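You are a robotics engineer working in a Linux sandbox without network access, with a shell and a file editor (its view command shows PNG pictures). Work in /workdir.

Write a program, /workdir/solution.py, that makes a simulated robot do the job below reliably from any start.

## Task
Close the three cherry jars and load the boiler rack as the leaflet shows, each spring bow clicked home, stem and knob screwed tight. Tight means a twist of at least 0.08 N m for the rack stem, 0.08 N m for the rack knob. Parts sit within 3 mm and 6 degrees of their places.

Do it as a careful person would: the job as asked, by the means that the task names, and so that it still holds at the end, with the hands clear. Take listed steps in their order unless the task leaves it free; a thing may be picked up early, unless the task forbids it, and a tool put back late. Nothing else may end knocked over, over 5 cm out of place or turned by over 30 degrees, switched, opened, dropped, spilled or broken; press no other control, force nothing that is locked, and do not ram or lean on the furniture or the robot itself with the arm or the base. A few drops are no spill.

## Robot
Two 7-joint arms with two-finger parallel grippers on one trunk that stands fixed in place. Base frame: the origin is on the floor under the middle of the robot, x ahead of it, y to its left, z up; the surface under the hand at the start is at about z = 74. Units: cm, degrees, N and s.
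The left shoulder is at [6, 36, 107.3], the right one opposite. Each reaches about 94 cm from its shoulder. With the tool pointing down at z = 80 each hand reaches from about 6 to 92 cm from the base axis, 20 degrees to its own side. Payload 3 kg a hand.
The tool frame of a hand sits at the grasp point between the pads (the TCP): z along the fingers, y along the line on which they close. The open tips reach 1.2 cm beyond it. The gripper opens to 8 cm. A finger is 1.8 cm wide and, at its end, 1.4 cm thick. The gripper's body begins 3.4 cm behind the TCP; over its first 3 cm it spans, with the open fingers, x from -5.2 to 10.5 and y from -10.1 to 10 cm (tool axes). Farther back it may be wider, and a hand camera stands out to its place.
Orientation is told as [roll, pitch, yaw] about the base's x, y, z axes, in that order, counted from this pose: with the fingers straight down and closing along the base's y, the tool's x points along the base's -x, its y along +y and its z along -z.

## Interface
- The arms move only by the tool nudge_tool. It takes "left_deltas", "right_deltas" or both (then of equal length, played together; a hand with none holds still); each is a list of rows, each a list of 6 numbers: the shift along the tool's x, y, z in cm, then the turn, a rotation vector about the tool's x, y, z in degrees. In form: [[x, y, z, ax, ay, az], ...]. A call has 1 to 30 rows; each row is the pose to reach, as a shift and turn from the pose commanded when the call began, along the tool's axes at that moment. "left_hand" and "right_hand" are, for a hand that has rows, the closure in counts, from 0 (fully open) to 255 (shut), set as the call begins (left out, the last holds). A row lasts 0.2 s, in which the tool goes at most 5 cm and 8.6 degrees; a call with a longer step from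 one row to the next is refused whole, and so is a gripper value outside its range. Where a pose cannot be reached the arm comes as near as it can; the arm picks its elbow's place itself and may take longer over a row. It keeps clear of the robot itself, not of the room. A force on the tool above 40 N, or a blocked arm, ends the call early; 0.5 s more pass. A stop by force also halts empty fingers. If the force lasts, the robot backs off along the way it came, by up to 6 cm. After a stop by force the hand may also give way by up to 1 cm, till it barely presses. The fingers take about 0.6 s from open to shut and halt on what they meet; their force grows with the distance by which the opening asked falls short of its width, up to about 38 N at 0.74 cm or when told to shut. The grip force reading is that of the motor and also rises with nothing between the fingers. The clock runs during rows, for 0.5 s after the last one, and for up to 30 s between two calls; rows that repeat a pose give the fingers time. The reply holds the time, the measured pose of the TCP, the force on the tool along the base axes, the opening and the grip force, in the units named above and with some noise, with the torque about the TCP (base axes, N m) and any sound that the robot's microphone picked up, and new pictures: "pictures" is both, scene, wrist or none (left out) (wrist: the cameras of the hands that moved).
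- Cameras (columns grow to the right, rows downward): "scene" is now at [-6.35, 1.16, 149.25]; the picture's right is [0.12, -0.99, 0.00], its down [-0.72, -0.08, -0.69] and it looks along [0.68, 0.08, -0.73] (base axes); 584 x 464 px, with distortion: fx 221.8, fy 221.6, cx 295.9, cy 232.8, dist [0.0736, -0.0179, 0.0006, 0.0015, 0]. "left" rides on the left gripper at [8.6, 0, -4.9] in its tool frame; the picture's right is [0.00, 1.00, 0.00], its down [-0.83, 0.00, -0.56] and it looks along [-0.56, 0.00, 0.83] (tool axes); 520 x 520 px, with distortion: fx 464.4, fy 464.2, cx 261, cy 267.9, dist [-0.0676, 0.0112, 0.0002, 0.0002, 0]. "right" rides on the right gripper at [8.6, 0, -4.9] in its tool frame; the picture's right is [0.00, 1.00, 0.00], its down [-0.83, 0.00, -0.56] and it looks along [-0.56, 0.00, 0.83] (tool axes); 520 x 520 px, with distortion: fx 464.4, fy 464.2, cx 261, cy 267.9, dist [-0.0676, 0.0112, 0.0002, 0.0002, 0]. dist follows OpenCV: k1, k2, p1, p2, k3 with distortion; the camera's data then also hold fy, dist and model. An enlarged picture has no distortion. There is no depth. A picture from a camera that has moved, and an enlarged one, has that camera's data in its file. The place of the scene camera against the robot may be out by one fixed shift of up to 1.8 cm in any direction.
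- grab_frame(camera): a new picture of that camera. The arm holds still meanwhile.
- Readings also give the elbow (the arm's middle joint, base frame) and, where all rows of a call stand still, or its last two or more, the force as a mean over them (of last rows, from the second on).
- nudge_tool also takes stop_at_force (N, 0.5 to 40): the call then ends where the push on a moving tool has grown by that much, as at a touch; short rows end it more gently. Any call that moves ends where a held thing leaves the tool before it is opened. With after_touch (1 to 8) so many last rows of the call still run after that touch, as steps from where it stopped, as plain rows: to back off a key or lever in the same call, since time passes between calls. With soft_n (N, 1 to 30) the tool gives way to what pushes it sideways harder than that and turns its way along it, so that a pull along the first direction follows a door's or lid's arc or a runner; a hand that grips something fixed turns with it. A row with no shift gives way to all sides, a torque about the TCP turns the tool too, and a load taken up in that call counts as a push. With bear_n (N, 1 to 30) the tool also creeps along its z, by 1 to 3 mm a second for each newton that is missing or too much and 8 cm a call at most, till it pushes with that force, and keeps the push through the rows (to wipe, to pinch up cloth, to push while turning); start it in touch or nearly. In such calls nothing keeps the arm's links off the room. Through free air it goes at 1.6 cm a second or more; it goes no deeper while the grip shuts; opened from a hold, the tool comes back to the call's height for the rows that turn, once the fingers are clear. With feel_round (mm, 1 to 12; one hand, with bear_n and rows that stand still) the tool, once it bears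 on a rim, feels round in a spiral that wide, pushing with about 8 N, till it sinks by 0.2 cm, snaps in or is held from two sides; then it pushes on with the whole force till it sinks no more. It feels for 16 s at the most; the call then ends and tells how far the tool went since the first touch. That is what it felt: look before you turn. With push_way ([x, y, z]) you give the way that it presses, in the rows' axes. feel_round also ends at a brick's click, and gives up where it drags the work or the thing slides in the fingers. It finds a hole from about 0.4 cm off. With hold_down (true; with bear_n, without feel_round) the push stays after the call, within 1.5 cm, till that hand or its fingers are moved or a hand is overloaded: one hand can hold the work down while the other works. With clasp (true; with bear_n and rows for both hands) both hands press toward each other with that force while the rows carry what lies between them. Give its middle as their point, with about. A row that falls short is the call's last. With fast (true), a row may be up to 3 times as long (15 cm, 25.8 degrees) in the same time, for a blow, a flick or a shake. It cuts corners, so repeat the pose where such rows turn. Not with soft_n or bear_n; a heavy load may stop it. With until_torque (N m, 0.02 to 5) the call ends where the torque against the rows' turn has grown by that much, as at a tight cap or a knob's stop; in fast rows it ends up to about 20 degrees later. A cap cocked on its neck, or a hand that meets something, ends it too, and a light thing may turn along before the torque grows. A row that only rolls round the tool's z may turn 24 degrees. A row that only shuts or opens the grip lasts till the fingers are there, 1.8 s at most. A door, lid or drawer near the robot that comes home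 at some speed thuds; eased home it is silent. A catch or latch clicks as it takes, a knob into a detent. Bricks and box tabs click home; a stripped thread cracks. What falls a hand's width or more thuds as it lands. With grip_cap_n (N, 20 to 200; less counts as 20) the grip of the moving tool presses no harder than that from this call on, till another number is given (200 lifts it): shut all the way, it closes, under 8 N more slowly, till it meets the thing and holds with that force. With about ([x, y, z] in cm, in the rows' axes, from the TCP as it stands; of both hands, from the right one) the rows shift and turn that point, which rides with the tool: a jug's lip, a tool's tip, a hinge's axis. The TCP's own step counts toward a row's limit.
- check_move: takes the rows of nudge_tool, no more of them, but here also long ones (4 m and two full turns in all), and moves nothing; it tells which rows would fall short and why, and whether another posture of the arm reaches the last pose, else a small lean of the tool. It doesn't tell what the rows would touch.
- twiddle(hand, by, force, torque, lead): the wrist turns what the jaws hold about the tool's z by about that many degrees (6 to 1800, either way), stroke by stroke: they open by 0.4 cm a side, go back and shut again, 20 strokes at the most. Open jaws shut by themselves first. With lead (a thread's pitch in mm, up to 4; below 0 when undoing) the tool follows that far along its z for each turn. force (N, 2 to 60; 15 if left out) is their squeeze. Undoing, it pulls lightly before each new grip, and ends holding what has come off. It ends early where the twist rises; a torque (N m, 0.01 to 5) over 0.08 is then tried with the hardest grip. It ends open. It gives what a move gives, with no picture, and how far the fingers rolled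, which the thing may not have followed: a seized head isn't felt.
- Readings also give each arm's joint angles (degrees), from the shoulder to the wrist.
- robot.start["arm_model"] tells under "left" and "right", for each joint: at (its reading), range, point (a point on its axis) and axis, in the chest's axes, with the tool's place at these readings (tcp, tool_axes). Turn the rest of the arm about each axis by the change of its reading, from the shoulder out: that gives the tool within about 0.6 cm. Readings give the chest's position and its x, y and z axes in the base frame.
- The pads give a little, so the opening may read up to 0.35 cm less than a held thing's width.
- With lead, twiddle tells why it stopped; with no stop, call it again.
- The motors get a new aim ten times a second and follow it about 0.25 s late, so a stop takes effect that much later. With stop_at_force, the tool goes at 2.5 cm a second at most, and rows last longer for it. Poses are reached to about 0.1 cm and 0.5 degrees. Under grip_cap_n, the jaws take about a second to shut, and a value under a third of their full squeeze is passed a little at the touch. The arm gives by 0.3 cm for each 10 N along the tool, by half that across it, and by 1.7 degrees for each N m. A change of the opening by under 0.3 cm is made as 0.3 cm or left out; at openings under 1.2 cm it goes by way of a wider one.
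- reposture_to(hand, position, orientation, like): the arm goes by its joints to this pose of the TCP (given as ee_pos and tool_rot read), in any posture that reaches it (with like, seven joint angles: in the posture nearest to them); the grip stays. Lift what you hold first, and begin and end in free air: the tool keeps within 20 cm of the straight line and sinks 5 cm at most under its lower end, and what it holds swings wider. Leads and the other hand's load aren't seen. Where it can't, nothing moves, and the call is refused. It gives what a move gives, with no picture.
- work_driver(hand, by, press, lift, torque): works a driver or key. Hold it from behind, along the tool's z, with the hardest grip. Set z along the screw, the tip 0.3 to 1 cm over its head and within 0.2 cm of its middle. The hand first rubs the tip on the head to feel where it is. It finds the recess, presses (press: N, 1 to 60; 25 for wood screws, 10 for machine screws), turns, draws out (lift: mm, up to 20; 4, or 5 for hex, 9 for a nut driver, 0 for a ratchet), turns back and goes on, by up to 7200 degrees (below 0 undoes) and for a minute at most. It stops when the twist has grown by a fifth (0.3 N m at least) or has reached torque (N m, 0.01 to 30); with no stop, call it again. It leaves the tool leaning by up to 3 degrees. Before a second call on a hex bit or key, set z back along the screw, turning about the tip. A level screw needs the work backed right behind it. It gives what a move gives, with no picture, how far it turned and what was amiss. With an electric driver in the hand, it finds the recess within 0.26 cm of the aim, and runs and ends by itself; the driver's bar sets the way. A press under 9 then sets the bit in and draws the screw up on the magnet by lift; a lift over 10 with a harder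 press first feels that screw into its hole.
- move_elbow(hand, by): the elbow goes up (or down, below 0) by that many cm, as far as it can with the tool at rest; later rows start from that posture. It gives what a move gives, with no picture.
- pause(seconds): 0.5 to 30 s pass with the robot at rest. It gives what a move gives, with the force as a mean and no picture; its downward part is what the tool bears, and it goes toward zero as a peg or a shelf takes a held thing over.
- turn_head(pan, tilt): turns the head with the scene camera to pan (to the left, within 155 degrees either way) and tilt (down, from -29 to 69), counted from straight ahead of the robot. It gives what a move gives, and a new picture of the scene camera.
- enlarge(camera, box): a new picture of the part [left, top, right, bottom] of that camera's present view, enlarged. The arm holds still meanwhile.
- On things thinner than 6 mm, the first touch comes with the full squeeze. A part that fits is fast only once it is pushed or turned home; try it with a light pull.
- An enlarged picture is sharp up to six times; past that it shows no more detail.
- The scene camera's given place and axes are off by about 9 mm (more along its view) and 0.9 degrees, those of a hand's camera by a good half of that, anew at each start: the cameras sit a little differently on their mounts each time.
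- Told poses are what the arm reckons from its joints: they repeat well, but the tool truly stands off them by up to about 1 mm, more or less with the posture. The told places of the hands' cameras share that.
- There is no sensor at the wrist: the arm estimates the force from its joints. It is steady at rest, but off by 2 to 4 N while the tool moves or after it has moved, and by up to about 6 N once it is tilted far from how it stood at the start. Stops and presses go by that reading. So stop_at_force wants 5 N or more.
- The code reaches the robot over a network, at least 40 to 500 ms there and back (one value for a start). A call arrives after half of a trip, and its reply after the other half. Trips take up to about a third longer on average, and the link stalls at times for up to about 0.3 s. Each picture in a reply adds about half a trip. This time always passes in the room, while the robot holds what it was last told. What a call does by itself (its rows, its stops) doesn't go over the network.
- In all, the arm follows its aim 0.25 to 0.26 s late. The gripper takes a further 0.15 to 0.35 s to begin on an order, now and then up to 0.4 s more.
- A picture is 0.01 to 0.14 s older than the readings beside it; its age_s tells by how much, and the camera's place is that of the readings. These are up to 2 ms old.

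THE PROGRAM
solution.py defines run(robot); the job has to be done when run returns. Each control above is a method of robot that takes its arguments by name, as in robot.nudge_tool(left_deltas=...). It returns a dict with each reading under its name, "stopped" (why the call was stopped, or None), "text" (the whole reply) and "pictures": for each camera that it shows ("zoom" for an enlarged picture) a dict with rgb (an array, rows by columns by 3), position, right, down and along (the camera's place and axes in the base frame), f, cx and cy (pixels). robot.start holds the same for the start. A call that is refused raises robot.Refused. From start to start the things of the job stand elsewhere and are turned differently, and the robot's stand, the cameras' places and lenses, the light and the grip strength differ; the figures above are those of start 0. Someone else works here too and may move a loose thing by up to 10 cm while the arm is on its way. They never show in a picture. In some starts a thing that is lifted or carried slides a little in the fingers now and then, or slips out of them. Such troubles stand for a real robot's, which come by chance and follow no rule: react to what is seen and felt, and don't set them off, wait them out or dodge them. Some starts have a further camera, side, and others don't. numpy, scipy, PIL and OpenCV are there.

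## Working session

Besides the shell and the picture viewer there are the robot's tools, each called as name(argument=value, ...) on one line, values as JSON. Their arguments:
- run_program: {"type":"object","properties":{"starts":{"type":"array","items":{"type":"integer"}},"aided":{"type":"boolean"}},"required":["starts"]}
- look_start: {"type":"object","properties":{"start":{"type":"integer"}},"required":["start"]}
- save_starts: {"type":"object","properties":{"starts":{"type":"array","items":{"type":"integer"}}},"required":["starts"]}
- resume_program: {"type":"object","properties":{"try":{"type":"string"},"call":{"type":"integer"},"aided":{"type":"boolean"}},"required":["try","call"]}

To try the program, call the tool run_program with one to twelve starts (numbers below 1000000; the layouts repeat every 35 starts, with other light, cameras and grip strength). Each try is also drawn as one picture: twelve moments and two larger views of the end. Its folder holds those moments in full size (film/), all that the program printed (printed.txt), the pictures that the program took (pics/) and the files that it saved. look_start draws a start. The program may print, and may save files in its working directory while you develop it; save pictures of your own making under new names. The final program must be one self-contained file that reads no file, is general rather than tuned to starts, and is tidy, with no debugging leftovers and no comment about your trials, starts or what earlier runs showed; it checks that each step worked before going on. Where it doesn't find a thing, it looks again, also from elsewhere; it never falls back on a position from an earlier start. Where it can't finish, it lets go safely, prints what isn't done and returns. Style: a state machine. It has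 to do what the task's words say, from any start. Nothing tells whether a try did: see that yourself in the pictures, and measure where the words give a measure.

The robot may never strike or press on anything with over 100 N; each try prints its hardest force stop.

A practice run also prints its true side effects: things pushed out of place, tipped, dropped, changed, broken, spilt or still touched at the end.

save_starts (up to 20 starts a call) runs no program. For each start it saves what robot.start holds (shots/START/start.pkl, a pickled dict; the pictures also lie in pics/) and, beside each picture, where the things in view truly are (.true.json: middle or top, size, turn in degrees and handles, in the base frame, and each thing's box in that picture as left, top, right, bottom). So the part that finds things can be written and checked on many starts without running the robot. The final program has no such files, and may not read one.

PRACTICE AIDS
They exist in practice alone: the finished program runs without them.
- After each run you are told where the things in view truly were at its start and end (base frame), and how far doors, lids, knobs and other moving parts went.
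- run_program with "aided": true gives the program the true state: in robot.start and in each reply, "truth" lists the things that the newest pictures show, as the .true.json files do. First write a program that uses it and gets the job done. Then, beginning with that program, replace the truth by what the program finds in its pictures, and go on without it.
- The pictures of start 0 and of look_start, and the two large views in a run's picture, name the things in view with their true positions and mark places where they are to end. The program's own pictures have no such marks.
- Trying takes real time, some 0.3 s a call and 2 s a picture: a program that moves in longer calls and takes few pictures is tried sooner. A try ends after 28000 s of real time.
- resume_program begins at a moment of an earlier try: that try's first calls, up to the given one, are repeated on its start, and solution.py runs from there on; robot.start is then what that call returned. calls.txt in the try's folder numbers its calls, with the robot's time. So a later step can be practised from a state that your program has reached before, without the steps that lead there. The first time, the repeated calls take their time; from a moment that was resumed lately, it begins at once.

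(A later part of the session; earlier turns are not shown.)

```bash
cd /workdir; cat dev/src/p0_base* dev/src/p1_shapes*
```

```text
"""Close three cherry jars and load the boiler rack with a two-armed robot.

Lengths are in cm, angles in degrees, and poses are 4x4 matrices in the base frame. Things are
found by fitting the edges of their solid models to the pictures; `Job` is the state machine.
"""
from collections import namedtuple
from functools import cache
from itertools import chain, product

import cv2
import numpy as np
from numpy.linalg import inv, norm
from scipy.ndimage import minimum_filter
from scipy.optimize import least_squares, linear_sum_assignment
from scipy.spatial import cKDTree
from scipy.spatial.transform import Rotation


class Snag(Exception):
    """A step did not work out as planned."""


# ------------------------------------------------------------------------------------------------
# Poses. All helpers also take stacks of values.
# ------------------------------------------------------------------------------------------------

def motion(steps):
    """The pose for a shift and a rotation vector, [x, y, z, ax, ay, az]."""
    steps = np.asarray(steps, float)
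    flat = steps.reshape(-1, 6)
    poses = np.tile(np.eye(4), (len(flat), 1, 1))
    poses[:, :3, :3] = Rotation.from_rotvec(flat[:, 3:], degrees=True).as_matrix()
    poses[:, :3, 3] = flat[:, :3]
    return poses.reshape(steps.shape[:-1] + (4, 4))


def steps_of(poses):
    """The inverse of `motion`."""
    turns = Rotation.from_matrix(poses[..., :3, :3].reshape(-1, 3, 3)).as_rotvec(degrees=True)
    return np.concatenate([origin(poses), turns.reshape(poses.shape[:-2] + (3,))], -1)


def move(x=0, y=0, z=0, ax=0, ay=0, az=0):
    return motion(np.stack(np.broadcast_arrays(x, y, z, ax, ay, az), -1))


def origin(poses):
    return poses[..., :3, 3]


def heading(poses):
    return np.degrees(np.arctan2(poses[..., 1, 0], poses[..., 0, 0]))


def lean(poses):
    """The angle between a pose's z and the vertical."""
    return np.degrees(np.arccos(np.minimum(np.abs(poses[..., 2, 2]), 1)))


def rotate(poses, vectors):
    return vectors @ np.swapaxes(poses[..., :3, :3], -1, -2)


def place(poses, points):
    """Points (n, 3), given in the frame of each pose, in the base frame."""
    return rotate(poses, np.atleast_2d(points)) + origin(poses)[..., None, :]


def apart(a, b):
    """The level distance between two poses."""
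    return norm(origin(a - b)[..., :2], axis=-1)


def dot(a, b):
    return np.einsum("...i,...i", a, b)


def unit(vectors):
    return vectors / (norm(vectors, axis=-1, keepdims=True) + 1e-12)


def wrap(angle):
    return (angle + 180) % 360 - 180


def grid(*axes):
    """All combinations of the values on the axes, one to a row."""
    return np.stack(np.meshgrid(*axes, indexing="ij"), -1).reshape(-1, len(axes))


UP = np.array([0.0, 0.0, 1.0])
DOWN = move(ay=180)  # the tool with its fingers straight down
TABLE_Z = 74.0


# ------------------------------------------------------------------------------------------------
# Solid models
# ------------------------------------------------------------------------------------------------

def along(start, end, spacing):
    """Points spread over a line, and its direction at each."""
    count = int(norm(np.subtract(end, start)) / spacing) + 1
    points = np.linspace(start, end, 2 * count + 1)[1::2]
    return points, np.tile(unit(np.subtract(end, start)), (count, 1))


def around(radius, z, spacing):
    """Points spread over a circle about z, and its direction at each."""
    angles = np.linspace(0, 2 * np.pi, int(2 * np.pi * radius / spacing) + 4, endpoint=False)
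    cos, sin = np.cos(angles), np.sin(angles)
    return (np.column_stack([radius * cos, radius * sin, z + 0 * cos]),
            np.column_stack([-sin, cos, 0 * cos]))


class Solid:
    """A body made from a flat, closed outline."""

    def __init__(self, outline, pose):
        self.outline, self.pose = np.array(outline, float), pose
        self.sides = list(zip(self.outline, np.roll(self.outline, -1, axis=0)))
        self.corner = self.outline.min(0) - 0.1
        self.cell = max(0.02, np.ptp(self.outline, axis=0).max() / 600)
        corners = np.round((self.outline - self.corner) / self.cell).astype(np.int32)
        raster = cv2.fillPoly(np.zeros(corners.max(0)[::-1] + 6, np.uint8), [corners], 1)
        self.raster = cv2.erode(raster, np.ones((5, 5))) > 0

    def encloses(self, u, v):
        rows, columns = self.raster.shape
        return self.raster[((v - self.corner[1]) / self.cell + 0.5).clip(0, rows - 1).astype(int),
                           ((u - self.corner[0]) / self.cell + 0.5).clip(0, columns - 1).astype(int)]


class Turned(Solid):
    """An outline of (radius, z) turned about z."""

    def __init__(self, outline, pose=np.eye(4)):
        super().__init__(outline, pose)

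    def contains(self, points):
        return self.encloses(np.hypot(points[..., 0], points[..., 1]) + 0.05, points[..., 2])

    def rim(self, index, eye, spacing):
        return around(*self.outline[index], spacing)

    def edges(self, eye, spacing):
        lines = [self.rim(index, eye, spacing) for index in np.flatnonzero(self.outline[:, 0])]
        for (r0, z0), (r1, z1) in self.sides:
            if r0 and r1 and z0 != z1:
                cosine = (r0 + (r1 - r0) * (eye[2] - z0) / (z1 - z0)) / (norm(eye[:2]) + 1e-9)
                for side in (-1, 1) if abs(cosine) < 1 else ():
                    angle = np.arctan2(eye[1], eye[0]) + side * np.arccos(cosine)
                    out = np.array([np.cos(angle), np.sin(angle), 0])
                    lines.append(along(r0 * out + z0 * UP, r1 * out + z1 * UP, spacing))
        return lines

    def skin(self, spacing):
        rims = [along(a, b, spacing)[0] for a, b in self.sides if a[0] or b[0]] + [self.outline]
        return np.vstack([around(radius, z, spacing)[0] for radius, z in np.vstack(rims)])


class Glass(Turned):
    """A turned body that hides nothing, and shows an edge only where its wall curves out of sight."""

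    def contains(self, points):
        return np.zeros(points.shape[:-1], bool)

    def rim(self, index, eye, spacing):
        points, ways = super().rim(index, eye, spacing)
        facing = [dot(np.cross(ways, UP) * (b - a)[1] - UP * (b - a)[0], eye - points) > 0
                  for a, b in (self.sides[index - 1], self.sides[index])]
        return points[facing[0] != facing[1]], ways[facing[0] != facing[1]]


class Drawn(Solid):
    """An outline of (x, y) drawn out between two levels of z."""

    def __init__(self, outline, levels, pose=np.eye(4)):
        super().__init__(outline, pose)
        self.levels = levels

    def contains(self, points):
        between = (points[..., 2] > self.levels[0] + 0.03) & (points[..., 2] < self.levels[1] - 0.03)
        return between & self.encloses(points[..., 0], points[..., 1])

    def edges(self, eye, spacing):
        low, high = self.levels
        return ([along([*a, z], [*b, z], spacing) for a, b in self.sides for z in self.levels]
                + [along([*a, low], [*a, high], spacing) for a in self.outline])

    def skin(self, spacing):
        face = grid(*[np.arange(low, high, spacing) for low, high
                      in zip(self.outline.min(0), self.outline.max(0))])
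        rim = np.vstack([along(a, b, spacing)[0] for a, b in self.sides] + [self.outline])
        flat = np.vstack([rim, face[self.encloses(*face.T)]])
        levels = np.linspace(*self.levels, int(np.ptp(self.levels) / spacing) + 2)
        return np.vstack([np.insert(flat, 2, z, axis=1) for z in levels])


def block(x, y, z, pose=np.eye(4)):
    return Drawn([(x[0], y[0]), (x[1], y[0]), (x[1], y[1]), (x[0], y[1])], z, pose)


def rod(radius, low, high, pose=np.eye(4)):
    return Turned([(0, low), (radius, low), (radius, high), (0, high)], pose)


def strip(half_line, thickness):
    """The outline of a bent strip, from one half of its symmetric centre line."""
    line = np.vstack([np.flip(half_line, 0) * [-1, 1], half_line])
    ways = unit(np.diff(line, axis=0))
    ways = unit(np.vstack([ways[0], ways[:-1] + ways[1:], ways[-1]]))
    offsets = ways[:, ::-1] * [-1, 1] * thickness / 2
    return np.vstack([line + offsets, (line - offsets)[::-1]])


def spread(points, count):
    """The indices of so many of the points, as far from each other as they come."""
    chosen, gaps = [], np.full(len(points), np.inf)
    for _ in range(count):
        chosen.append(gaps.argmax())
        gaps = np.minimum(gaps, norm(points - points[chosen[-1]], axis=1))
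    return chosen


# Directions all round, from which a shape may be seen.
ASPECTS = unit(grid(*[np.arange(-9.5, 10)] * 3))
ASPECTS = ASPECTS[spread(ASPECTS, 120)]


class Shape:
    """A kind of thing: its solids, its turn of symmetry, and points where it shows each colour."""

    def __init__(self, name, solids, period=0, **spots):
        self.name, self.solids, self.period, self.spots = name, solids, period, spots
        self.skin = np.vstack([place(solid.pose, solid.skin(0.8)) for solid in solids])
        self.low, self.high = self.skin.min(0), self.skin.max(0)
        self.radius = norm(self.skin[:, :2], axis=1).max()
        self.centre, self.hull = self.skin.mean(0), self.skin[spread(self.skin, 50)]

    def contains(self, points):
        return np.any([solid.contains(place(inv(solid.pose), points)) for solid in self.solids], axis=0)

    def hides(self, points, eye):
        """Which points this shape hides from the eye, all in the shape's frame."""
        ways = unit(eye - points) + 1e-9
        walls = (np.array([self.low, self.high])[:, None] - points) / ways
        enter = walls.min(0).max(1).clip(0.06)
        leave = np.minimum(walls.max(0).min(1), norm(eye - points, axis=1))
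        hidden, crossing = np.zeros(len(points), bool), enter < leave
        if not crossing.any():
            return hidden
        depths = enter[:, None] + (leave - enter)[:, None] * np.linspace(0, 1, 36) ** 1.6
        probes = (points[:, None] + depths[..., None] * ways[:, None])[crossing].reshape(-1, 3)
        hidden[crossing] = self.contains(probes).reshape(-1, 36).any(1)
        return hidden

    def edges(self, eye, spacing):
        """Points on the edges that the eye sees, and their directions, in the shape's frame."""
        points, ways = [], []
        for solid in self.solids:
            for line, way in solid.edges(place(inv(solid.pose), eye)[0], spacing):
                points.append(place(solid.pose, line))
                ways.append(rotate(solid.pose, way))
        points, ways = np.vstack(points), np.vstack(ways)
        seen = ~self.hides(points, eye)
        return points[seen], ways[seen]

    @cache
    def aspect(self, index):
        """A few of the edge points and directions that show from one of the aspects."""
        points, ways = self.edges(self.centre + 30 * ASPECTS[index], 0.3)
        few = spread(np.hstack([points, 0.3 * np.abs(ways)]), 60)
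        return points[few], ways[few]


def circles(*rings):
    """Nine points on each circle, given as (radius, z)."""
    return np.vstack([around(radius, z, radius * 1.2)[0] for radius, z in rings])


# The rack's x points to the thermometer's socket; a collar's x points outward.
COLLARS = move(az=[60, 180, -60]) @ move(5.6, 0, 1.2)
SOCKET = move(7.3, 0, 1.2)
RACK = Shape("rack", [
    rod(9.2, 0, 1.2), rod(1.1, 1.2, 1.8),
    Turned([(0, 1.8), (0.4, 1.8), (0.4, 3.05), (0.3, 3.2), (0, 3.2)]),
    Turned([(1.05, 0), (1.05, 3.5), (0.825, 3.5), (0.675, 3.35), (0.675, 0)], SOCKET),
    *[Turned([(3.05, 0), (3.05, 1.6), (2.83, 1.6), (2.68, 1.45), (2.68, 0)], collar)
      for collar in COLLARS]],
    period=360, grey=circles((8.3, 1.2), (4, 1.2)))
JAR = Shape("jar", [
    Glass([(0, 0), (2.32, 0), (2.51, 0.2), (2.71, 6.5), (2.9, 6.73), (2.9, 7.4), (2.14, 7.4),
           (2.14, 8.08), (2.02, 8.2), (1.83, 8.2), (1.83, 7.4), (2.38, 6.5), (0, 6.5)]),
    Turned([(0, 0.53), (2.22, 0.53), (2.32, 6.1), (0, 6.1)])],
    red=circles((1.5, 5.5), (1.5, 3.5)))
RING = Shape("ring", [
    Turned([(2.22, 0), (2.9, 0), (2.9, 0.25), (2.22, 0.25)]),
    block((2.7, 3.9), (-0.6, 0.6), (0, 0.25))],
    period=360, orange=np.vstack([circles((2.55, 0.25)), grid([3.2, 3.6], [-0.3, 0.3], [0.25])]))
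LID = Shape("lid", [
    Glass([(2.35, 0), (2.9, 0), (2.9, 1.05), (2.75, 1.2), (0, 1.2), (0, 0.63), (2.22, 0.63),
           (2.22, 0.13)])],
    green=circles((0.8, 0.6), (2, 0.6)))
# A bow's origin is the middle of the flat that presses on the lid; its feet point down.
BOW_LINE = np.array([(0.89, 0), (2.0, 1.1), (2.89, 1.0), (3.35, 0.11), (3.25, -1.79),
                     (3.07, -2.46), (3.41, -2.98)])
BOW = Shape("bow", [Drawn(strip(BOW_LINE, 0.16), (-0.59, 0.59), move(ax=90))], period=180,
            dark=np.array([(side * x, 0, z) for x, z in BOW_LINE[:6] for side in (-1, 1)]),
            wood=np.vstack([grid([-5, 5], [0], [-2, 1]), grid([-1, 1], [0], [-2.5, 2.8])]))
STEM = Shape("stem", [
    Turned([(0, 0), (0.95, 0), (0.95, 1.6), (0.75, 1.7), (0.75, 13), (0.4, 13), (0.4, 14.05),
            (0.3, 14.2), (0, 14.2)])],
    dull=grid([0], [0], np.arange(0.5, 13)))
KNOB = Shape("knob", [
    Turned([(0, 0), (1, 0), (1, 1.5), (1.9, 2), (1.98, 3.3), (1.2, 4.2), (0, 4.2)])],
    red=circles((1.3, 3.2)))
THERMOMETER = Shape("thermometer", [
    Turned([(0, 0), (0.61, 0), (0.61, 3.7), (0.61, 15), (0.75, 15), (0.75, 16.2),
            (0.55, 16.4), (0, 16.4)])],
    blue=grid([0], [0], [15.2, 15.6, 16]), white=grid([0], [0], np.arange(4.0, 14)))

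# Fixtures, with the places of the parts on them.
RING_STANDS = move(4.25, [-8.5, 0, 8.5], 2.4)
LID_STANDS = move(-4.25, [-8.5, 0, 8.5], 2.4)
TRAY = Shape("tray", [
    block((-7.75, 7.75), (-12.4, 12.4), (0, 1.2)),
    *[Turned([(0, -1.2), (radius, -1.2), (radius, 0), (2.13, 0), (2.13, 0.25), (1.98, 0.4),
              (0, 0.4)], stand)
      for radius, stands in ((2.4, RING_STANDS), (2.55, LID_STANDS)) for stand in stands]],
    period=360)
PEGS = move([-7, 0, 7], 0, 2)
HOLDER = Shape("holder", [
    block((-9.95, 9.95), (-2.95, 2.95), (0, 2)), rod(0.3, 0, 1.2, PEGS[0]),
    rod(0.3, 0, 1.2, PEGS[1]), Turned([(1.2, 0), (1.2, 2.5), (0.7, 2.5), (0.7, 0)], PEGS[2])],
    period=360)
SADDLES = move([-5, 0, 5], 0, 3.63, az=90)
STAND = Shape("bow stand", [block((-7.43, 7.43), (-2.62, 2.62), (0, 3.45))], period=180,
              pale=grid(np.arange(-6.5, 7, 2.6), [-1.3, 1.3], [3.5]))
PAGE = move(ay=30)
LEAFLET = Shape("leaflet", [block((0, 0.1), (-21, 21), (0, 30.5), PAGE)], period=60,
                white=place(PAGE, np.vstack([grid([0], np.linspace(-19, 19, 12), [1.5]),
                                             grid([0], [-19.5, 19.5], [3, 5, 7, 9])])),
                dim=place(PAGE, np.vstack([grid([0], np.linspace(-19, 19, 12), [-2]),
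                                           grid([0], [-23, 23], [1, 3, 5, 7, 9, 11])])))
BOWL = Shape("bowl", [Turned([(0, 0), (3.6, 0), (6.5, 3), (8.3, 7), (0, 7)])],
             cream=circles((3, 7), (7, 7)))

# The hand in the tool's frame, as low and high corners; a finger counts from its pad.
FINGER_BOXES = np.array([[(-0.9, 0, -1.2), (0.9, 1.4, 1.2)], [(-1.05, 0, -3.4), (1.05, 2.7, -1.2)]])
HAND_BOXES = np.array([
    [(-2.3, -10.1, -10.5), (2.3, 10.1, -3.4)], [(-5.2, -1.8, -8.3), (0, 1.8, -4.2)],
    [(0, -1, -10.5), (7, 1, -5)], [(6.5, -1.6, -7.5), (10.5, 1.6, -3.2)],
    [(-3, -9, -15.5), (3, 9, -10.5)]])
WRIST_RADIUS, WRIST_START = 5.7, -10.5
FINGER = Shape("finger", [block(*corners.T) for corners in FINGER_BOXES])
HAND = Shape("hand", [block(*corners.T) for corners in HAND_BOXES])
```

```bash
cd /workdir; cat dev/src/p2_vision* dev/src/p2w*
```

```text
# ------------------------------------------------------------------------------------------------
# Seeing
# ------------------------------------------------------------------------------------------------

WOOD = np.log(np.float32([156, 122, 80]))
# Colours as log(red / green), log(green / blue) and log(green), each against the table's wood:
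# the middle, then the tolerance.
TINTS = {
    "wood": ((0, 0, 0), (0.08, 0.12, 0.4)),
    "grey": ((-0.26, -0.44, -0.1), (0.12, 0.2, 0.7)),
    "red": ((0.9, -0.45, -1.0), (0.55, 0.35, 1.3)),
    "orange": ((0.6, 0.08, -0.2), (0.3, 0.25, 0.7)),
    "green": ((-0.17, 0.12, 0.0), (0.09, 0.18, 0.6)),
    "blue": ((-0.7, -1.0, -0.2), (0.35, 0.45, 1.0)),
    "dark": ((-0.05, -0.1, -0.8), (0.2, 0.3, 0.5)),
    "dull": ((-0.15, -0.28, -0.3), (0.12, 0.2, 0.6)),
    "pale": ((0.02, -0.04, 0.4), (0.1, 0.15, 0.25)),
    "dim": ((0.15, -0.1, -0.3), (0.35, 0.4, 0.6)),
    "cream": ((-0.17, -0.18, 0.65), (0.08, 0.12, 0.4)),
    "white": ((-0.2, -0.3, 0.6), (0.12, 0.22, 0.45)),
}
Sight = namedtuple("Sight", "view points ways weights spots share", defaults=[None] * 3)
Fit = namedtuple("Fit", "pose support colour share")  # share: how much of it is in view


def blur(image, sigma):
    return cv2.GaussianBlur(image, (0, 0), sigma)


def colours(logs):
    return logs @ np.float32([[1, 0, 0], [-1, 1, 1], [0, -1, 0]])


def camera_pose(picture):
    pose = move(*picture["position"])
    axes = np.column_stack([picture["right"], picture["down"], picture["along"]])
    pose[:3, :3] = Rotation.from_matrix(axes).as_matrix()
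    return pose


class View:
    """A picture without distortion, as logarithms of its brightness against the table's wood.

    The camera's x is the picture's right, its y down and its z along the view.
    """

    def __init__(self, logs, camera, focal, centre):
        self.logs, self.camera, self.focal, self.centre = logs, camera, focal, np.array(centre)
        self.size = np.array(logs.shape[1::-1])
        self.maps, self.screens = {}, []

    @classmethod
    def of(cls, picture, error=np.eye(4)):
        logs = np.log(picture["rgb"].astype(np.float32) + 10) - WOOD
        few = blur(logs, 1.5)[::4, ::4]
        wood = few[(np.abs(colours(few)) < (0.17, 0.22, 0.7)).all(2)]
        if len(wood) > 200:
            logs -= np.median(wood, axis=0)
        return cls(logs, camera_pose(picture) @ error, picture["f"], (picture["cx"], picture["cy"]))

    @classmethod
    def from_above(cls, views, low, high, scale=7.0):
        """Views from one place, joined as a camera there that looks straight down would see them."""
        eye = origin(views[0].camera)
        size = (np.subtract(high, low) * scale).astype(int)
        joined = cls(np.zeros((*size[::-1], 3), np.float32), move(*eye, ax=180),
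                     scale * (eye[2] - TABLE_Z), scale * np.array([eye[0] - low[0], high[1] - eye[1]]))
        total = np.full((*size[::-1], 1), 1e-6, np.float32)
        for view in views:
            warp = view.matrix() @ inv(joined.matrix())
            weight = view.margin(np.indices(view.size).T).astype(np.float32) ** 3
            logs, weight = (cv2.warpPerspective(image, warp, size, flags=cv2.WARP_INVERSE_MAP | 1)
                            for image in (view.logs, weight))
            joined.logs += logs * weight[..., None]
            total += weight[..., None]
        joined.logs /= total
        return joined

    def matrix(self):
        """From directions in the base frame to pixels."""
        lens = np.diag([self.focal, self.focal, 1])
        lens[:2, 2] = self.centre
        return lens @ self.camera[:3, :3].T

    def project(self, points, shifts=np.eye(4)):
        """The pixels of some points, once they have moved by each shift."""
        kind = np.float32 if shifts.size > 1000 else float
        rows = self.matrix() @ (move(*-origin(self.camera)) @ shifts)[..., :3, :]
        rays = rows.reshape(-1, 4).astype(kind) @ np.insert(points, 3, 1, axis=1).T.astype(kind)
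        across, down, depth = np.moveaxis(rays.reshape(*shifts.shape[:-2], 3, len(points)), -2, 0)
        depth = np.maximum(depth, 1e-3)
        return np.stack([across / depth, down / depth], -1)

    def at_height(self, pixel, z):
        """The point at height z that a pixel shows."""
        ray = inv(self.matrix()) @ [*pixel, 1]
        return origin(self.camera) + ray * (z - self.camera[2, 3]) / ray[2]

    def scale(self, point):
        """Pixels to the cm at a point."""
        return self.focal / norm(point - origin(self.camera))

    def margin(self, pixels):
        return np.minimum(pixels, self.size - 1 - pixels).min(-1)

    def sample(self, image, pixels):
        return cv2.remap(image, pixels.clip(-9, 9999).astype(np.float32, copy=False), None, cv2.INTER_LINEAR)

    def edges(self):
        """Edge strength with its direction (as a double angle), in units of the picture's grain."""
        if "edges" not in self.maps:
            logs = blur(self.logs, 1.0)
            across, down = (cv2.Sobel(logs, -1, *order) / 8 for order in ((1, 0), (0, 1)))
            field = np.dstack([dot(across, across) - dot(down, down), 2 * dot(across, down)])
            self.maps["edges"] = field / (6 * np.median(norm(field, axis=2)) + 2e-4)
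        return self.maps["edges"]

    def soft_edges(self, sigma):
        """The same with all clear edges counted alike, and spread over `sigma` pixels."""
        if sigma not in self.maps:
            field = self.edges() / (1 + norm(self.edges(), axis=2, keepdims=True))
            self.maps[sigma] = blur(field, sigma) * np.float32(np.hypot(1, sigma / 2))
        return self.maps[sigma]

    def colours(self):
        """The colours, with their brightness taken against that of the wood nearby."""
        if "colours" not in self.maps:
            colour = colours(blur(self.logs, 1.0))
            wood = (np.abs(colour) < (0.08, 0.12, 0.6)).all(2).astype(np.float32)
            light, share = (cv2.blur(image, (161, 161)) for image in (wood * colour[..., 2], wood))
            colour[..., 2] -= light / (share + 0.03)
            self.maps["colours"] = colour
        return self.maps["colours"]

    def tint(self, name, sigma):
        """How well each pixel matches a colour, from 0 to 1, spread over `sigma` pixels."""
        if (name, sigma) not in self.maps:
            middle, tolerance = np.float32(TINTS[name])
            off = (self.colours() - middle) / tolerance
            square = dot(off, off)
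            self.maps[name, sigma] = blur(1 / (1 + square * square * square), sigma)
        return self.maps[name, sigma]

    def without(self, known, sought):
        """This view less the edges of known things, and the colours that they share with a shape."""
        bare = View(self.logs, self.camera, self.focal, self.centre)
        bare.maps = {"edges": self.edges().copy(), "colours": self.colours().copy()}
        bare.screens = self.screens
        for shape, pose in known:
            pixels = self.project(place(pose, shape.skin))
            if self.margin(pixels).max() < 0:
                continue
            seen = sight(self, shape, pose)
            reach = seen.ways * 4 / self.scale(origin(pose))
            lines = np.stack([self.project(seen.points + way) for way in (reach, -reach)], 1)
            cv2.polylines(bare.maps["edges"], lines.round().astype(np.int32), False, 0, 4)
            if shape in (sought, LEAFLET) or {shape, sought} in ({JAR, KNOB}, {RACK, STEM}):
                outline = cv2.convexHull(pixels.clip(-9999, 9999).astype(np.int32))
                cv2.fillConvexPoly(bare.maps["colours"], outline, (9, 9, 9))
            if shape is LEAFLET:
                cv2.fillConvexPoly(bare.maps["edges"], outline, 0)
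        return bare


def sight(view, shape, pose, screens=()):
    """What a view should show of a shape at a pose, behind other (shape, pose) pairs."""
    eye = origin(view.camera)

    def shown(points):
        seen = view.margin(view.project(points)) > 4
        for other, at in (*screens, *view.screens):
            seen[seen] = ~other.hides(place(inv(at), points[seen]), place(inv(at), eye)[0])
        return seen

    scale = view.scale(place(pose, (shape.low + shape.high) / 2)[0])
    points, ways = shape.edges(place(inv(pose), eye)[0], min(7 / scale, shape.radius / 6))
    points, ways = place(pose, points), rotate(pose, ways)
    spots = {tint: place(pose, at)[shown(place(pose, at))] for tint, at in shape.spots.items()}
    seen = shown(points)
    points, ways = points[seen], ways[seen]
    # Edges count for more the fewer there are that run the same way.
    runs = unit(view.project(points + 0.01 * ways) - view.project(points))
    weights = ((runs @ runs.T) ** 16).sum(1) ** -0.5
    return Sight(view, points, ways, weights * len(weights) / weights.sum(), spots, seen.mean())


def trace(seen, shifts, every=1):
    """The pixels of a sight's edges, and their normals, once they have moved by each shift."""
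    points, ways = seen.points[::every], seen.ways[::every]
    pixels = seen.view.project(points, shifts)
    across, down = np.moveaxis(seen.view.project(points + 0.05 * ways, shifts) - pixels, -1, 0)
    length = np.sqrt(across * across + down * down) + 1e-9
    return pixels, np.stack([-down / length, across / length], -1)


def response(field, normals):
    x, y = normals[..., 0], normals[..., 1]
    return field[..., 0] * (x * x - y * y) + field[..., 1] * 2 * x * y


def colour_match(view, spots, shifts, sigma=1):
    """How well the view shows the colours of the spots, once they have moved by each shift."""
    match = np.ones(len(shifts))
    for tint, points in spots.items():
        if len(points):
            match *= view.sample(view.tint(tint, sigma), view.project(points, shifts)).mean(1)
    return match


def slopes(seen, shift_of, values):
    """Edge pixels and normals at some values, and how fast each value moves them across."""
    trials = values + 0.01 * np.eye(len(values) + 1, len(values), -1)
    pixels, normals = trace(seen, shift_of(trials))
    return pixels[0], normals[0], dot(pixels[1:] - pixels[0], normals[0]).T / 0.01


def search(seen, shift_of, spans):
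    """The values, within their spans, that best lay a sight on its picture, and their score."""
    slope = slopes(seen, shift_of, 0 * spans)[2] * spans
    _, rates, axes = np.linalg.svd(slope / len(slope) ** 0.5, full_matrices=False)
    extents = np.abs(axes).sum(1) * rates  # in pixels, along axes that move the edges independently
    axes = axes / (rates[:, None] + 1e-6)
    sigma = next(s for s in (1.5, 3, 6, 12, 24, 48, 96)
                 if s == 96 or np.prod(2 * np.round(extents / s) + 1) < 12000)
    cells = grid(*[np.arange(-n, n + 1) for n in np.round(extents / sigma)]) @ axes * sigma
    cells = cells[(np.abs(cells) <= 1 + sigma / 2 * (extents > sigma / 2) @ np.abs(axes)).all(1)]
    while True:
        cells = np.unique(np.vstack([cells, 0 * spans]).clip(-1, 1).round(4), axis=0)
        shifts = shift_of(cells * spans)
        every = 1 + len(seen.points) * len(cells) // 500000
        pixels, normals = trace(seen, shifts, every)
        scores = np.average(response(seen.view.sample(seen.view.soft_edges(sigma), pixels), normals),
                            axis=1, weights=seen.weights[::every])
        if spans[:3].max() >= 1:
            scores += 0.3 * colour_match(seen.view, seen.spots, shifts, sigma / 1.5)
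        scores -= 0.02 * dot(cells, cells)
        if sigma == 0.75:
            return cells[scores.argmax()] * spans, scores.max()
        sigma /= 2
        near = grid(*[[-1, 0, 1] if extent > sigma else [0] for extent in extents]) @ axes * sigma
        best = cells[np.argsort(-scores)[:max(6, 1000 // len(near))]]
        cells = (best[:, None] + near).reshape(-1, len(spans))


def nearest_edges(view, pixels, normals, reach):
    """How far along each normal the nearest clear edge lies, and how clear it is."""
    offsets = np.arange(-2 * reach, 2 * reach + 0.1, 0.5)
    samples = view.sample(view.edges(), pixels[:, None] + offsets[:, None] * normals[:, None])
    profile = np.sqrt(response(samples, normals[:, None]).clip(0))
    before, middle, after = profile[:, :-2], profile[:, 1:-1], profile[:, 2:]
    clear = (middle > before) * (middle >= after) * middle ** 2 / (1 + middle ** 2)
    pick = np.arange(len(pixels)), (clear / (1 + (offsets[1:-1] / reach) ** 2)).argmax(1)
    curve = np.minimum(before[pick] - 2 * middle[pick] + after[pick], -1e-6)
    return offsets[1:-1][pick[1]] + ((before - after)[pick] / curve).clip(-1, 1) / 4, clear[pick]


def adjust(sights, shift_of, spans, values):
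    """Refine values by robust least squares; also returns the share of edges that are there."""
    def gauge(seen, reach):
        pixels, normals, slope = slopes(seen, shift_of, values)
        return slope, seen.weights, *nearest_edges(seen.view, pixels, normals, reach)

    for reach in (3, 3, 2, 2, 1.5, 1.5, 1.5):
        slope, worth, gaps, clear = map(np.concatenate, zip(*[gauge(seen, reach) for seen in sights]))
        weights = worth * clear / (1 + (2 * gaps / reach) ** 2) * min(1, 60 / len(gaps))
        prior = 4 / (spans + 1e-4) ** 2
        values = values + np.linalg.solve(slope.T * weights @ slope + np.diag(prior),
                                          slope.T @ (weights * gaps) - prior * values)
    return values, np.mean(worth * clear / (1 + (gaps / 1.5) ** 4))


def half_turn(shape, pose):
    """How far a shape can turn about the vertical, either way, before it looks the same again."""
    return shape.period / 2 if lean(pose) < 30 else 180


def fit(view, shape, guess, spans, screens=(), pivot=None):
    """The pose, near a guess, at which a shape matches a view.

    `spans` says how far it may be shifted along and turned about the pivot's axes, which are
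    the base's, at the shape's origin, unless given.
    """
    spans = np.array(spans, float)
    pivot = move(*origin(guess)) if pivot is None else pivot
    spans[5] = min(spans[5], half_turn(shape, guess))
    sectors = int(np.ceil(spans[5] / 20)) or 1
    spans[5] /= sectors

    def shift_of(values):
        return pivot @ motion(values) @ inv(pivot)

    found = []
    for turn in (2 * np.arange(sectors) + 1 - sectors) * spans[5]:
        start = shift_of([0, 0, 0, 0, 0, turn]) @ guess
        seen = sight(view, shape, start, screens)
        if len(seen.points) > 15:
            values, score = search(seen, shift_of, spans)
            found.append((score, values + [0, 0, 0, 0, 0, turn]))
    if not found:
        return Fit(guess, 0, 0, 0)
    values = max(found, key=lambda entry: entry[0])[1]
    start, values[5] = shift_of([0, 0, 0, 0, 0, values[5]]) @ guess, 0
    seen = sight(view, shape, shift_of(values) @ start, screens)
    if len(seen.points) <= 15:
        return Fit(guess, 0, 0, 0)
    back = inv(shift_of(values))
    values, support = adjust([seen], lambda trial: shift_of(trial) @ back, spans, values)
    colour = colour_match(view, seen.spots, shift_of(values)[None] @ back)[0]
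    return Fit(shift_of(values) @ start, support, colour, seen.share)


def find(view, shape, rest, low, high, screens=(), count=6):
    """Fits of a shape that rests as given anywhere between two corners, the likeliest first."""
    cell = np.clip(np.ptp(np.vstack(list(shape.spots.values())), axis=0).max() / 9, 0.6, 1.5)
    axes = [np.arange(a, b + cell, cell) for a, b in zip(low, high)]
    places, eye = move(*grid(*axes).T), origin(view.camera)
    sigma = round(0.5 * cell * view.scale(origin(places[len(places) // 2] @ rest)))
    turns = np.arange(-half_turn(shape, rest), half_turn(shape, rest) + 1, 15)
    spots = {tint: place(rest, points) for tint, points in shape.spots.items()}
    heat = np.array([np.hstack([colour_match(view, spots, some @ move(az=turn), max(sigma, 1))
                                for some in np.array_split(places, len(places) // 30000 + 1)])
                     for turn in turns])
    body = place(rest, shape.skin)
    for other, at in screens:  # leave out the places behind and beneath other things
        warm = heat.max(0) > 0.05
        middles = origin(places[warm]) + body.mean(0)
        taller = place(at, other.skin)
        taller = cKDTree(taller[taller[:, 2] > body[:, 2].max(), :2])
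        free = taller.query(middles[:, :2])[0] > np.ptp(body, axis=0)[:2].min() / 2
        heat[:, warm] *= free & ~other.hides(place(inv(at), middles), place(inv(at), eye))
    best, fits = heat.max(0), []
    while len(fits) < count and best.max() > 0.05:
        index = best.argmax()
        best[norm(origin(places - places[index]), axis=1) < 3 * cell + 1] = 0
        guess = places[index] @ move(az=turns[heat[:, index].argmax()]) @ rest
        turn = 180 if shape in (RACK, RING) else 20
        fits.append(fit(view, shape, guess, [1 + cell, 1 + cell, 0, 0, 0, turn], screens))
    return sorted(fits, key=lambda found: -found.support * found.colour ** 0.5)


def camera_error(views, poses):
    """How a hand's camera sits off its mount, from where the rack seems to be in several views.

    Also returns the rack's true pose, and how far (cm) the views still disagree.
    """
    marks = circles((9, 1.2), (3, 3))

    def rack(values):
        return move(*origin(poses[-1])[:2] + values[6:8], TABLE_Z, az=heading(poses[-1]) + values[8])

    def misfit(values):
        return np.hstack([
            (view.project(place(view.camera @ inv(view.camera @ motion(values[:6])) @ rack(values), marks))
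             - view.project(place(pose, marks))).ravel() / view.scale(origin(pose))
            for view, pose in zip(views, poses)])

    values = least_squares(lambda values: np.append(misfit(values), 0.1 * values[:6]), np.zeros(9)).x
    return motion(values[:6]), rack(values), np.sqrt(np.mean(misfit(values) ** 2))


# ------------------------------------------------------------------------------------------------
# Finding a part that may lie any way up
# ------------------------------------------------------------------------------------------------

NEAR_EDGE, FAR_EDGE = 28.5, 94  # the x between which a part is on the table and within reach


def rests(shape, others, spot, reach):
    """Poses about a spot in which a part could rest on the table or on (shape, pose) pairs."""
    cell, count = 0.4, int((reach + 9) / 0.4)
    heights = np.full((2 * count + 1, 2 * count + 1), TABLE_Z, np.float32)
    points = np.vstack([place(pose, other.skin) for other, pose in others])
    cells = np.round((points[:, :2] - spot[:2]) / cell).astype(int) + count
    inside = (np.abs(cells - count) <= count).all(1)
    np.maximum.at(heights, tuple(cells[inside].T), points[inside, 2])
    heights = cv2.morphologyEx(heights, cv2.MORPH_CLOSE, np.ones((3, 3)))

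    def index(offsets):
        return np.round(offsets[..., :2] / cell).astype(int) @ [len(heights), 1]

    offsets = grid(*[np.arange(-reach, reach + 0.1, 2 * cell)] * 2)
    ahead = spot[0] + offsets[:, 0]
    offsets = offsets[(norm(offsets, axis=1) <= reach) & (ahead > NEAR_EDGE) & (ahead < FAR_EDGE)]
    step, spins = (15, np.arange(0, 180, 15)) if shape is BOW else (9, [0])
    turns = (move(az=np.arange(0, 360, step)[:, None, None])
             @ move(ax=np.arange(0, 181, step)[:, None]) @ move(az=spins) @ move(*-shape.centre))
    beneath = index(offsets + count * cell)
    levels = np.reshape([(heights.take(beneath + index(hull)[:, None]) - hull[:, 2:]).max(0)
                         for hull in place(turns, shape.hull).reshape(-1, len(shape.hull), 3)
                         .astype(np.float32)], (*turns.shape[:3], -1))
    # A part rests where no small tipping would let it sink any lower.
    stable = levels <= minimum_filter(levels, (1, 3, 3, 1), mode=["nearest"] * 2 + ["wrap"] * 2)
    stable[:, [0, -1]] = False
    stable[:None if shape.period else 1, [0, -1], 0] = True  # upright or upside down, once each
    *turn, offset = np.nonzero(stable)
    poses = turns[tuple(turn)]
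    poses[:, :3, 3] += np.column_stack([spot[:2] + offsets[offset], levels[stable]])
    return poses


def likeness(view, shape, poses, slack):
    """How well a view shows a shape at each of many poses, to within about `slack` cm."""
    sigma, scores = round(slack * view.focal / 30, 1), np.zeros(len(poses))
    eyes = np.einsum("nij,ni->nj", poses[:, :3, :3], origin(view.camera - poses)) - shape.centre
    aspects = cKDTree(ASPECTS).query(unit(eyes))[1]
    for aspect in np.unique(aspects):
        seen, alike = Sight(view, *shape.aspect(aspect)), np.flatnonzero(aspects == aspect)
        for some in np.array_split(alike, len(alike) // 9000 + 1):
            pixels, normals = trace(seen, poses[some])
            edges = response(view.sample(view.soft_edges(sigma), pixels), normals).mean(1)
            colour = colour_match(view, shape.spots, poses[some], sigma / 1.5)
            scores[some] = (edges + 0.08) * (0.5 + colour)
    return scores


def likeliest(views, shape, poses, flips):
    """The few poses that best match the views, bred in ever smaller steps from those given."""
    random = np.random.default_rng(0)
    scale = np.repeat([0.7, np.degrees(1 / np.abs(shape.skin - shape.centre).max())], 3)
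    for slack, count in ((0.4, 400), (0.3, 200), (0.2, 100), (0.14, 50), (0.1, 25), (0.07, 8)):
        sunk = TABLE_Z - (poses[:, 2, :3] @ shape.hull.T).min(1) - poses[:, 2, 3]
        scores = np.mean([likeness(view, shape, poses, slack) for view in views], axis=0)
        best = poses[np.argsort(0.1 * (sunk - slack).clip(0) - scores)[:60 * count]]
        kinds = np.column_stack([place(best, shape.centre)[:, 0], 1.5 * best[:, :3, 2]]) // 1
        best = best[np.sort(np.unique(kinds, axis=0, return_index=True)[1])[:count]]
        steps = random.normal(0, slack, (12000 // count, len(best), 6)) * scale
        steps[0] = 0
        steps[1::5, :, 5] = random.uniform(-180, 180, steps[1::5].shape[:2])
        turns = motion(steps)
        turns[3::7] = turns[3::7] @ move(ax=180 * flips)
        poses = (best @ move(*shape.centre) @ turns @ move(*-shape.centre)).reshape(-1, 4, 4)
    return best


def fit_all(views, shape, pose, screens, tilt):
    """Refine a pose from several views, tipping it by up to about `tilt`."""
    pivot = move(*place(pose, shape.centre)[0])
    sights = [seen for seen in (sight(view, shape, pose, screens) for view in views)
              if len(seen.points) > 15]
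    if not sights:
        return Fit(pose, 0, 0, 0)
    values, support = adjust(sights, lambda values: pivot @ motion(values) @ inv(pivot),
                             np.array([1, 1, 1, tilt, tilt, 15]), np.zeros(6))
    pose = pivot @ motion(values) @ inv(pivot) @ pose
    colour = np.mean([colour_match(seen.view, shape.spots, pose[None]) for seen in sights])
    return Fit(pose, support, colour, sum(seen.share for seen in sights) / len(views))


def levelled(shape, pose):
    """A pose, tipped about the shape's centre until its most upright axis is quite upright."""
    axis = pose[:3, np.abs(pose[2, :3]).argmax()]
    turn = unit(np.cross(axis * axis[2], UP)) * np.degrees(np.arccos(min(abs(axis[2]), 1)))
    pivot = move(*place(pose, shape.centre)[0])
    return pivot @ move(0, 0, 0, *turn) @ inv(pivot) @ pose


def tidied(shape, pose):
    """Of the poses in which a shape looks the same, the one with its z and y most nearly up."""
    if shape is RING:
        return pose if pose[2, 2] > 0 else pose @ move(z=0.25, ax=180)
    spin, period = np.degrees(np.arctan2(-pose[2, 0], pose[2, 1])), shape.period or 1
    return pose @ move(az=period * round(spin / period))


def find_stray(views, shape, known, spot, reach, seats, homes):
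    """The pose of a part that rests about a spot or in a place made for it, and how clear it is.

    It goes by what the known (shape, pose) pairs leave unexplained in the views.
    """
    bare = [view.without(known, shape) for view in views]
    poses = list(likeliest(bare, shape, rests(shape, known, spot, reach), flips=True))
    about = move(*grid(*[np.arange(-1.2, 1.3, 0.6)] * 2, [0, 0.6]).T)[:, None]
    for places in filter(None, (seats, homes)):
        poses += list(likeliest(bare, shape, (about @ places).reshape(-1, 4, 4), flips=False))

    def sits(pose, places):
        return any(norm((pose - at)[:, 2:]) < 1.5 and (pose - at)[2, 3] > -0.6 for at in places)

    # The odds favour a home, a flat rest, and a seat, where a part shows little: a lid hardly.
    trials = [(1.7 if sits(pose, seats) else 1.3 if sits(pose, homes) else 1,
               fit_all(bare, shape, pose, known, 15)) for pose in poses]
    trials += [(1.1, fit_all(bare, shape, pose, known, 0))
               for pose in [levelled(shape, found.pose) for _, found in trials]
               if abs(place(pose, shape.skin)[:, 2].min() - TABLE_Z) < 0.3]
    trials += [(2.8, fit_all(bare, shape, seat, known, 0)) for seat in seats if shape is LID]

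    def merit(odds, found):
        points = place(found.pose, shape.skin)
        buried = max(other.contains(place(inv(at), points)).mean() for other, at in known) > 0.25
        if buried or not NEAR_EDGE < points[:, 0].mean() < FAR_EDGE:
            return 0
        return odds * found.support * (0.5 + found.colour) * min(2 * found.share, 1)

    odds, found = max(trials, key=lambda trial: merit(*trial))
    return tidied(shape, fit_all(views, shape, found.pose, known, 2).pose), merit(odds, found)
```

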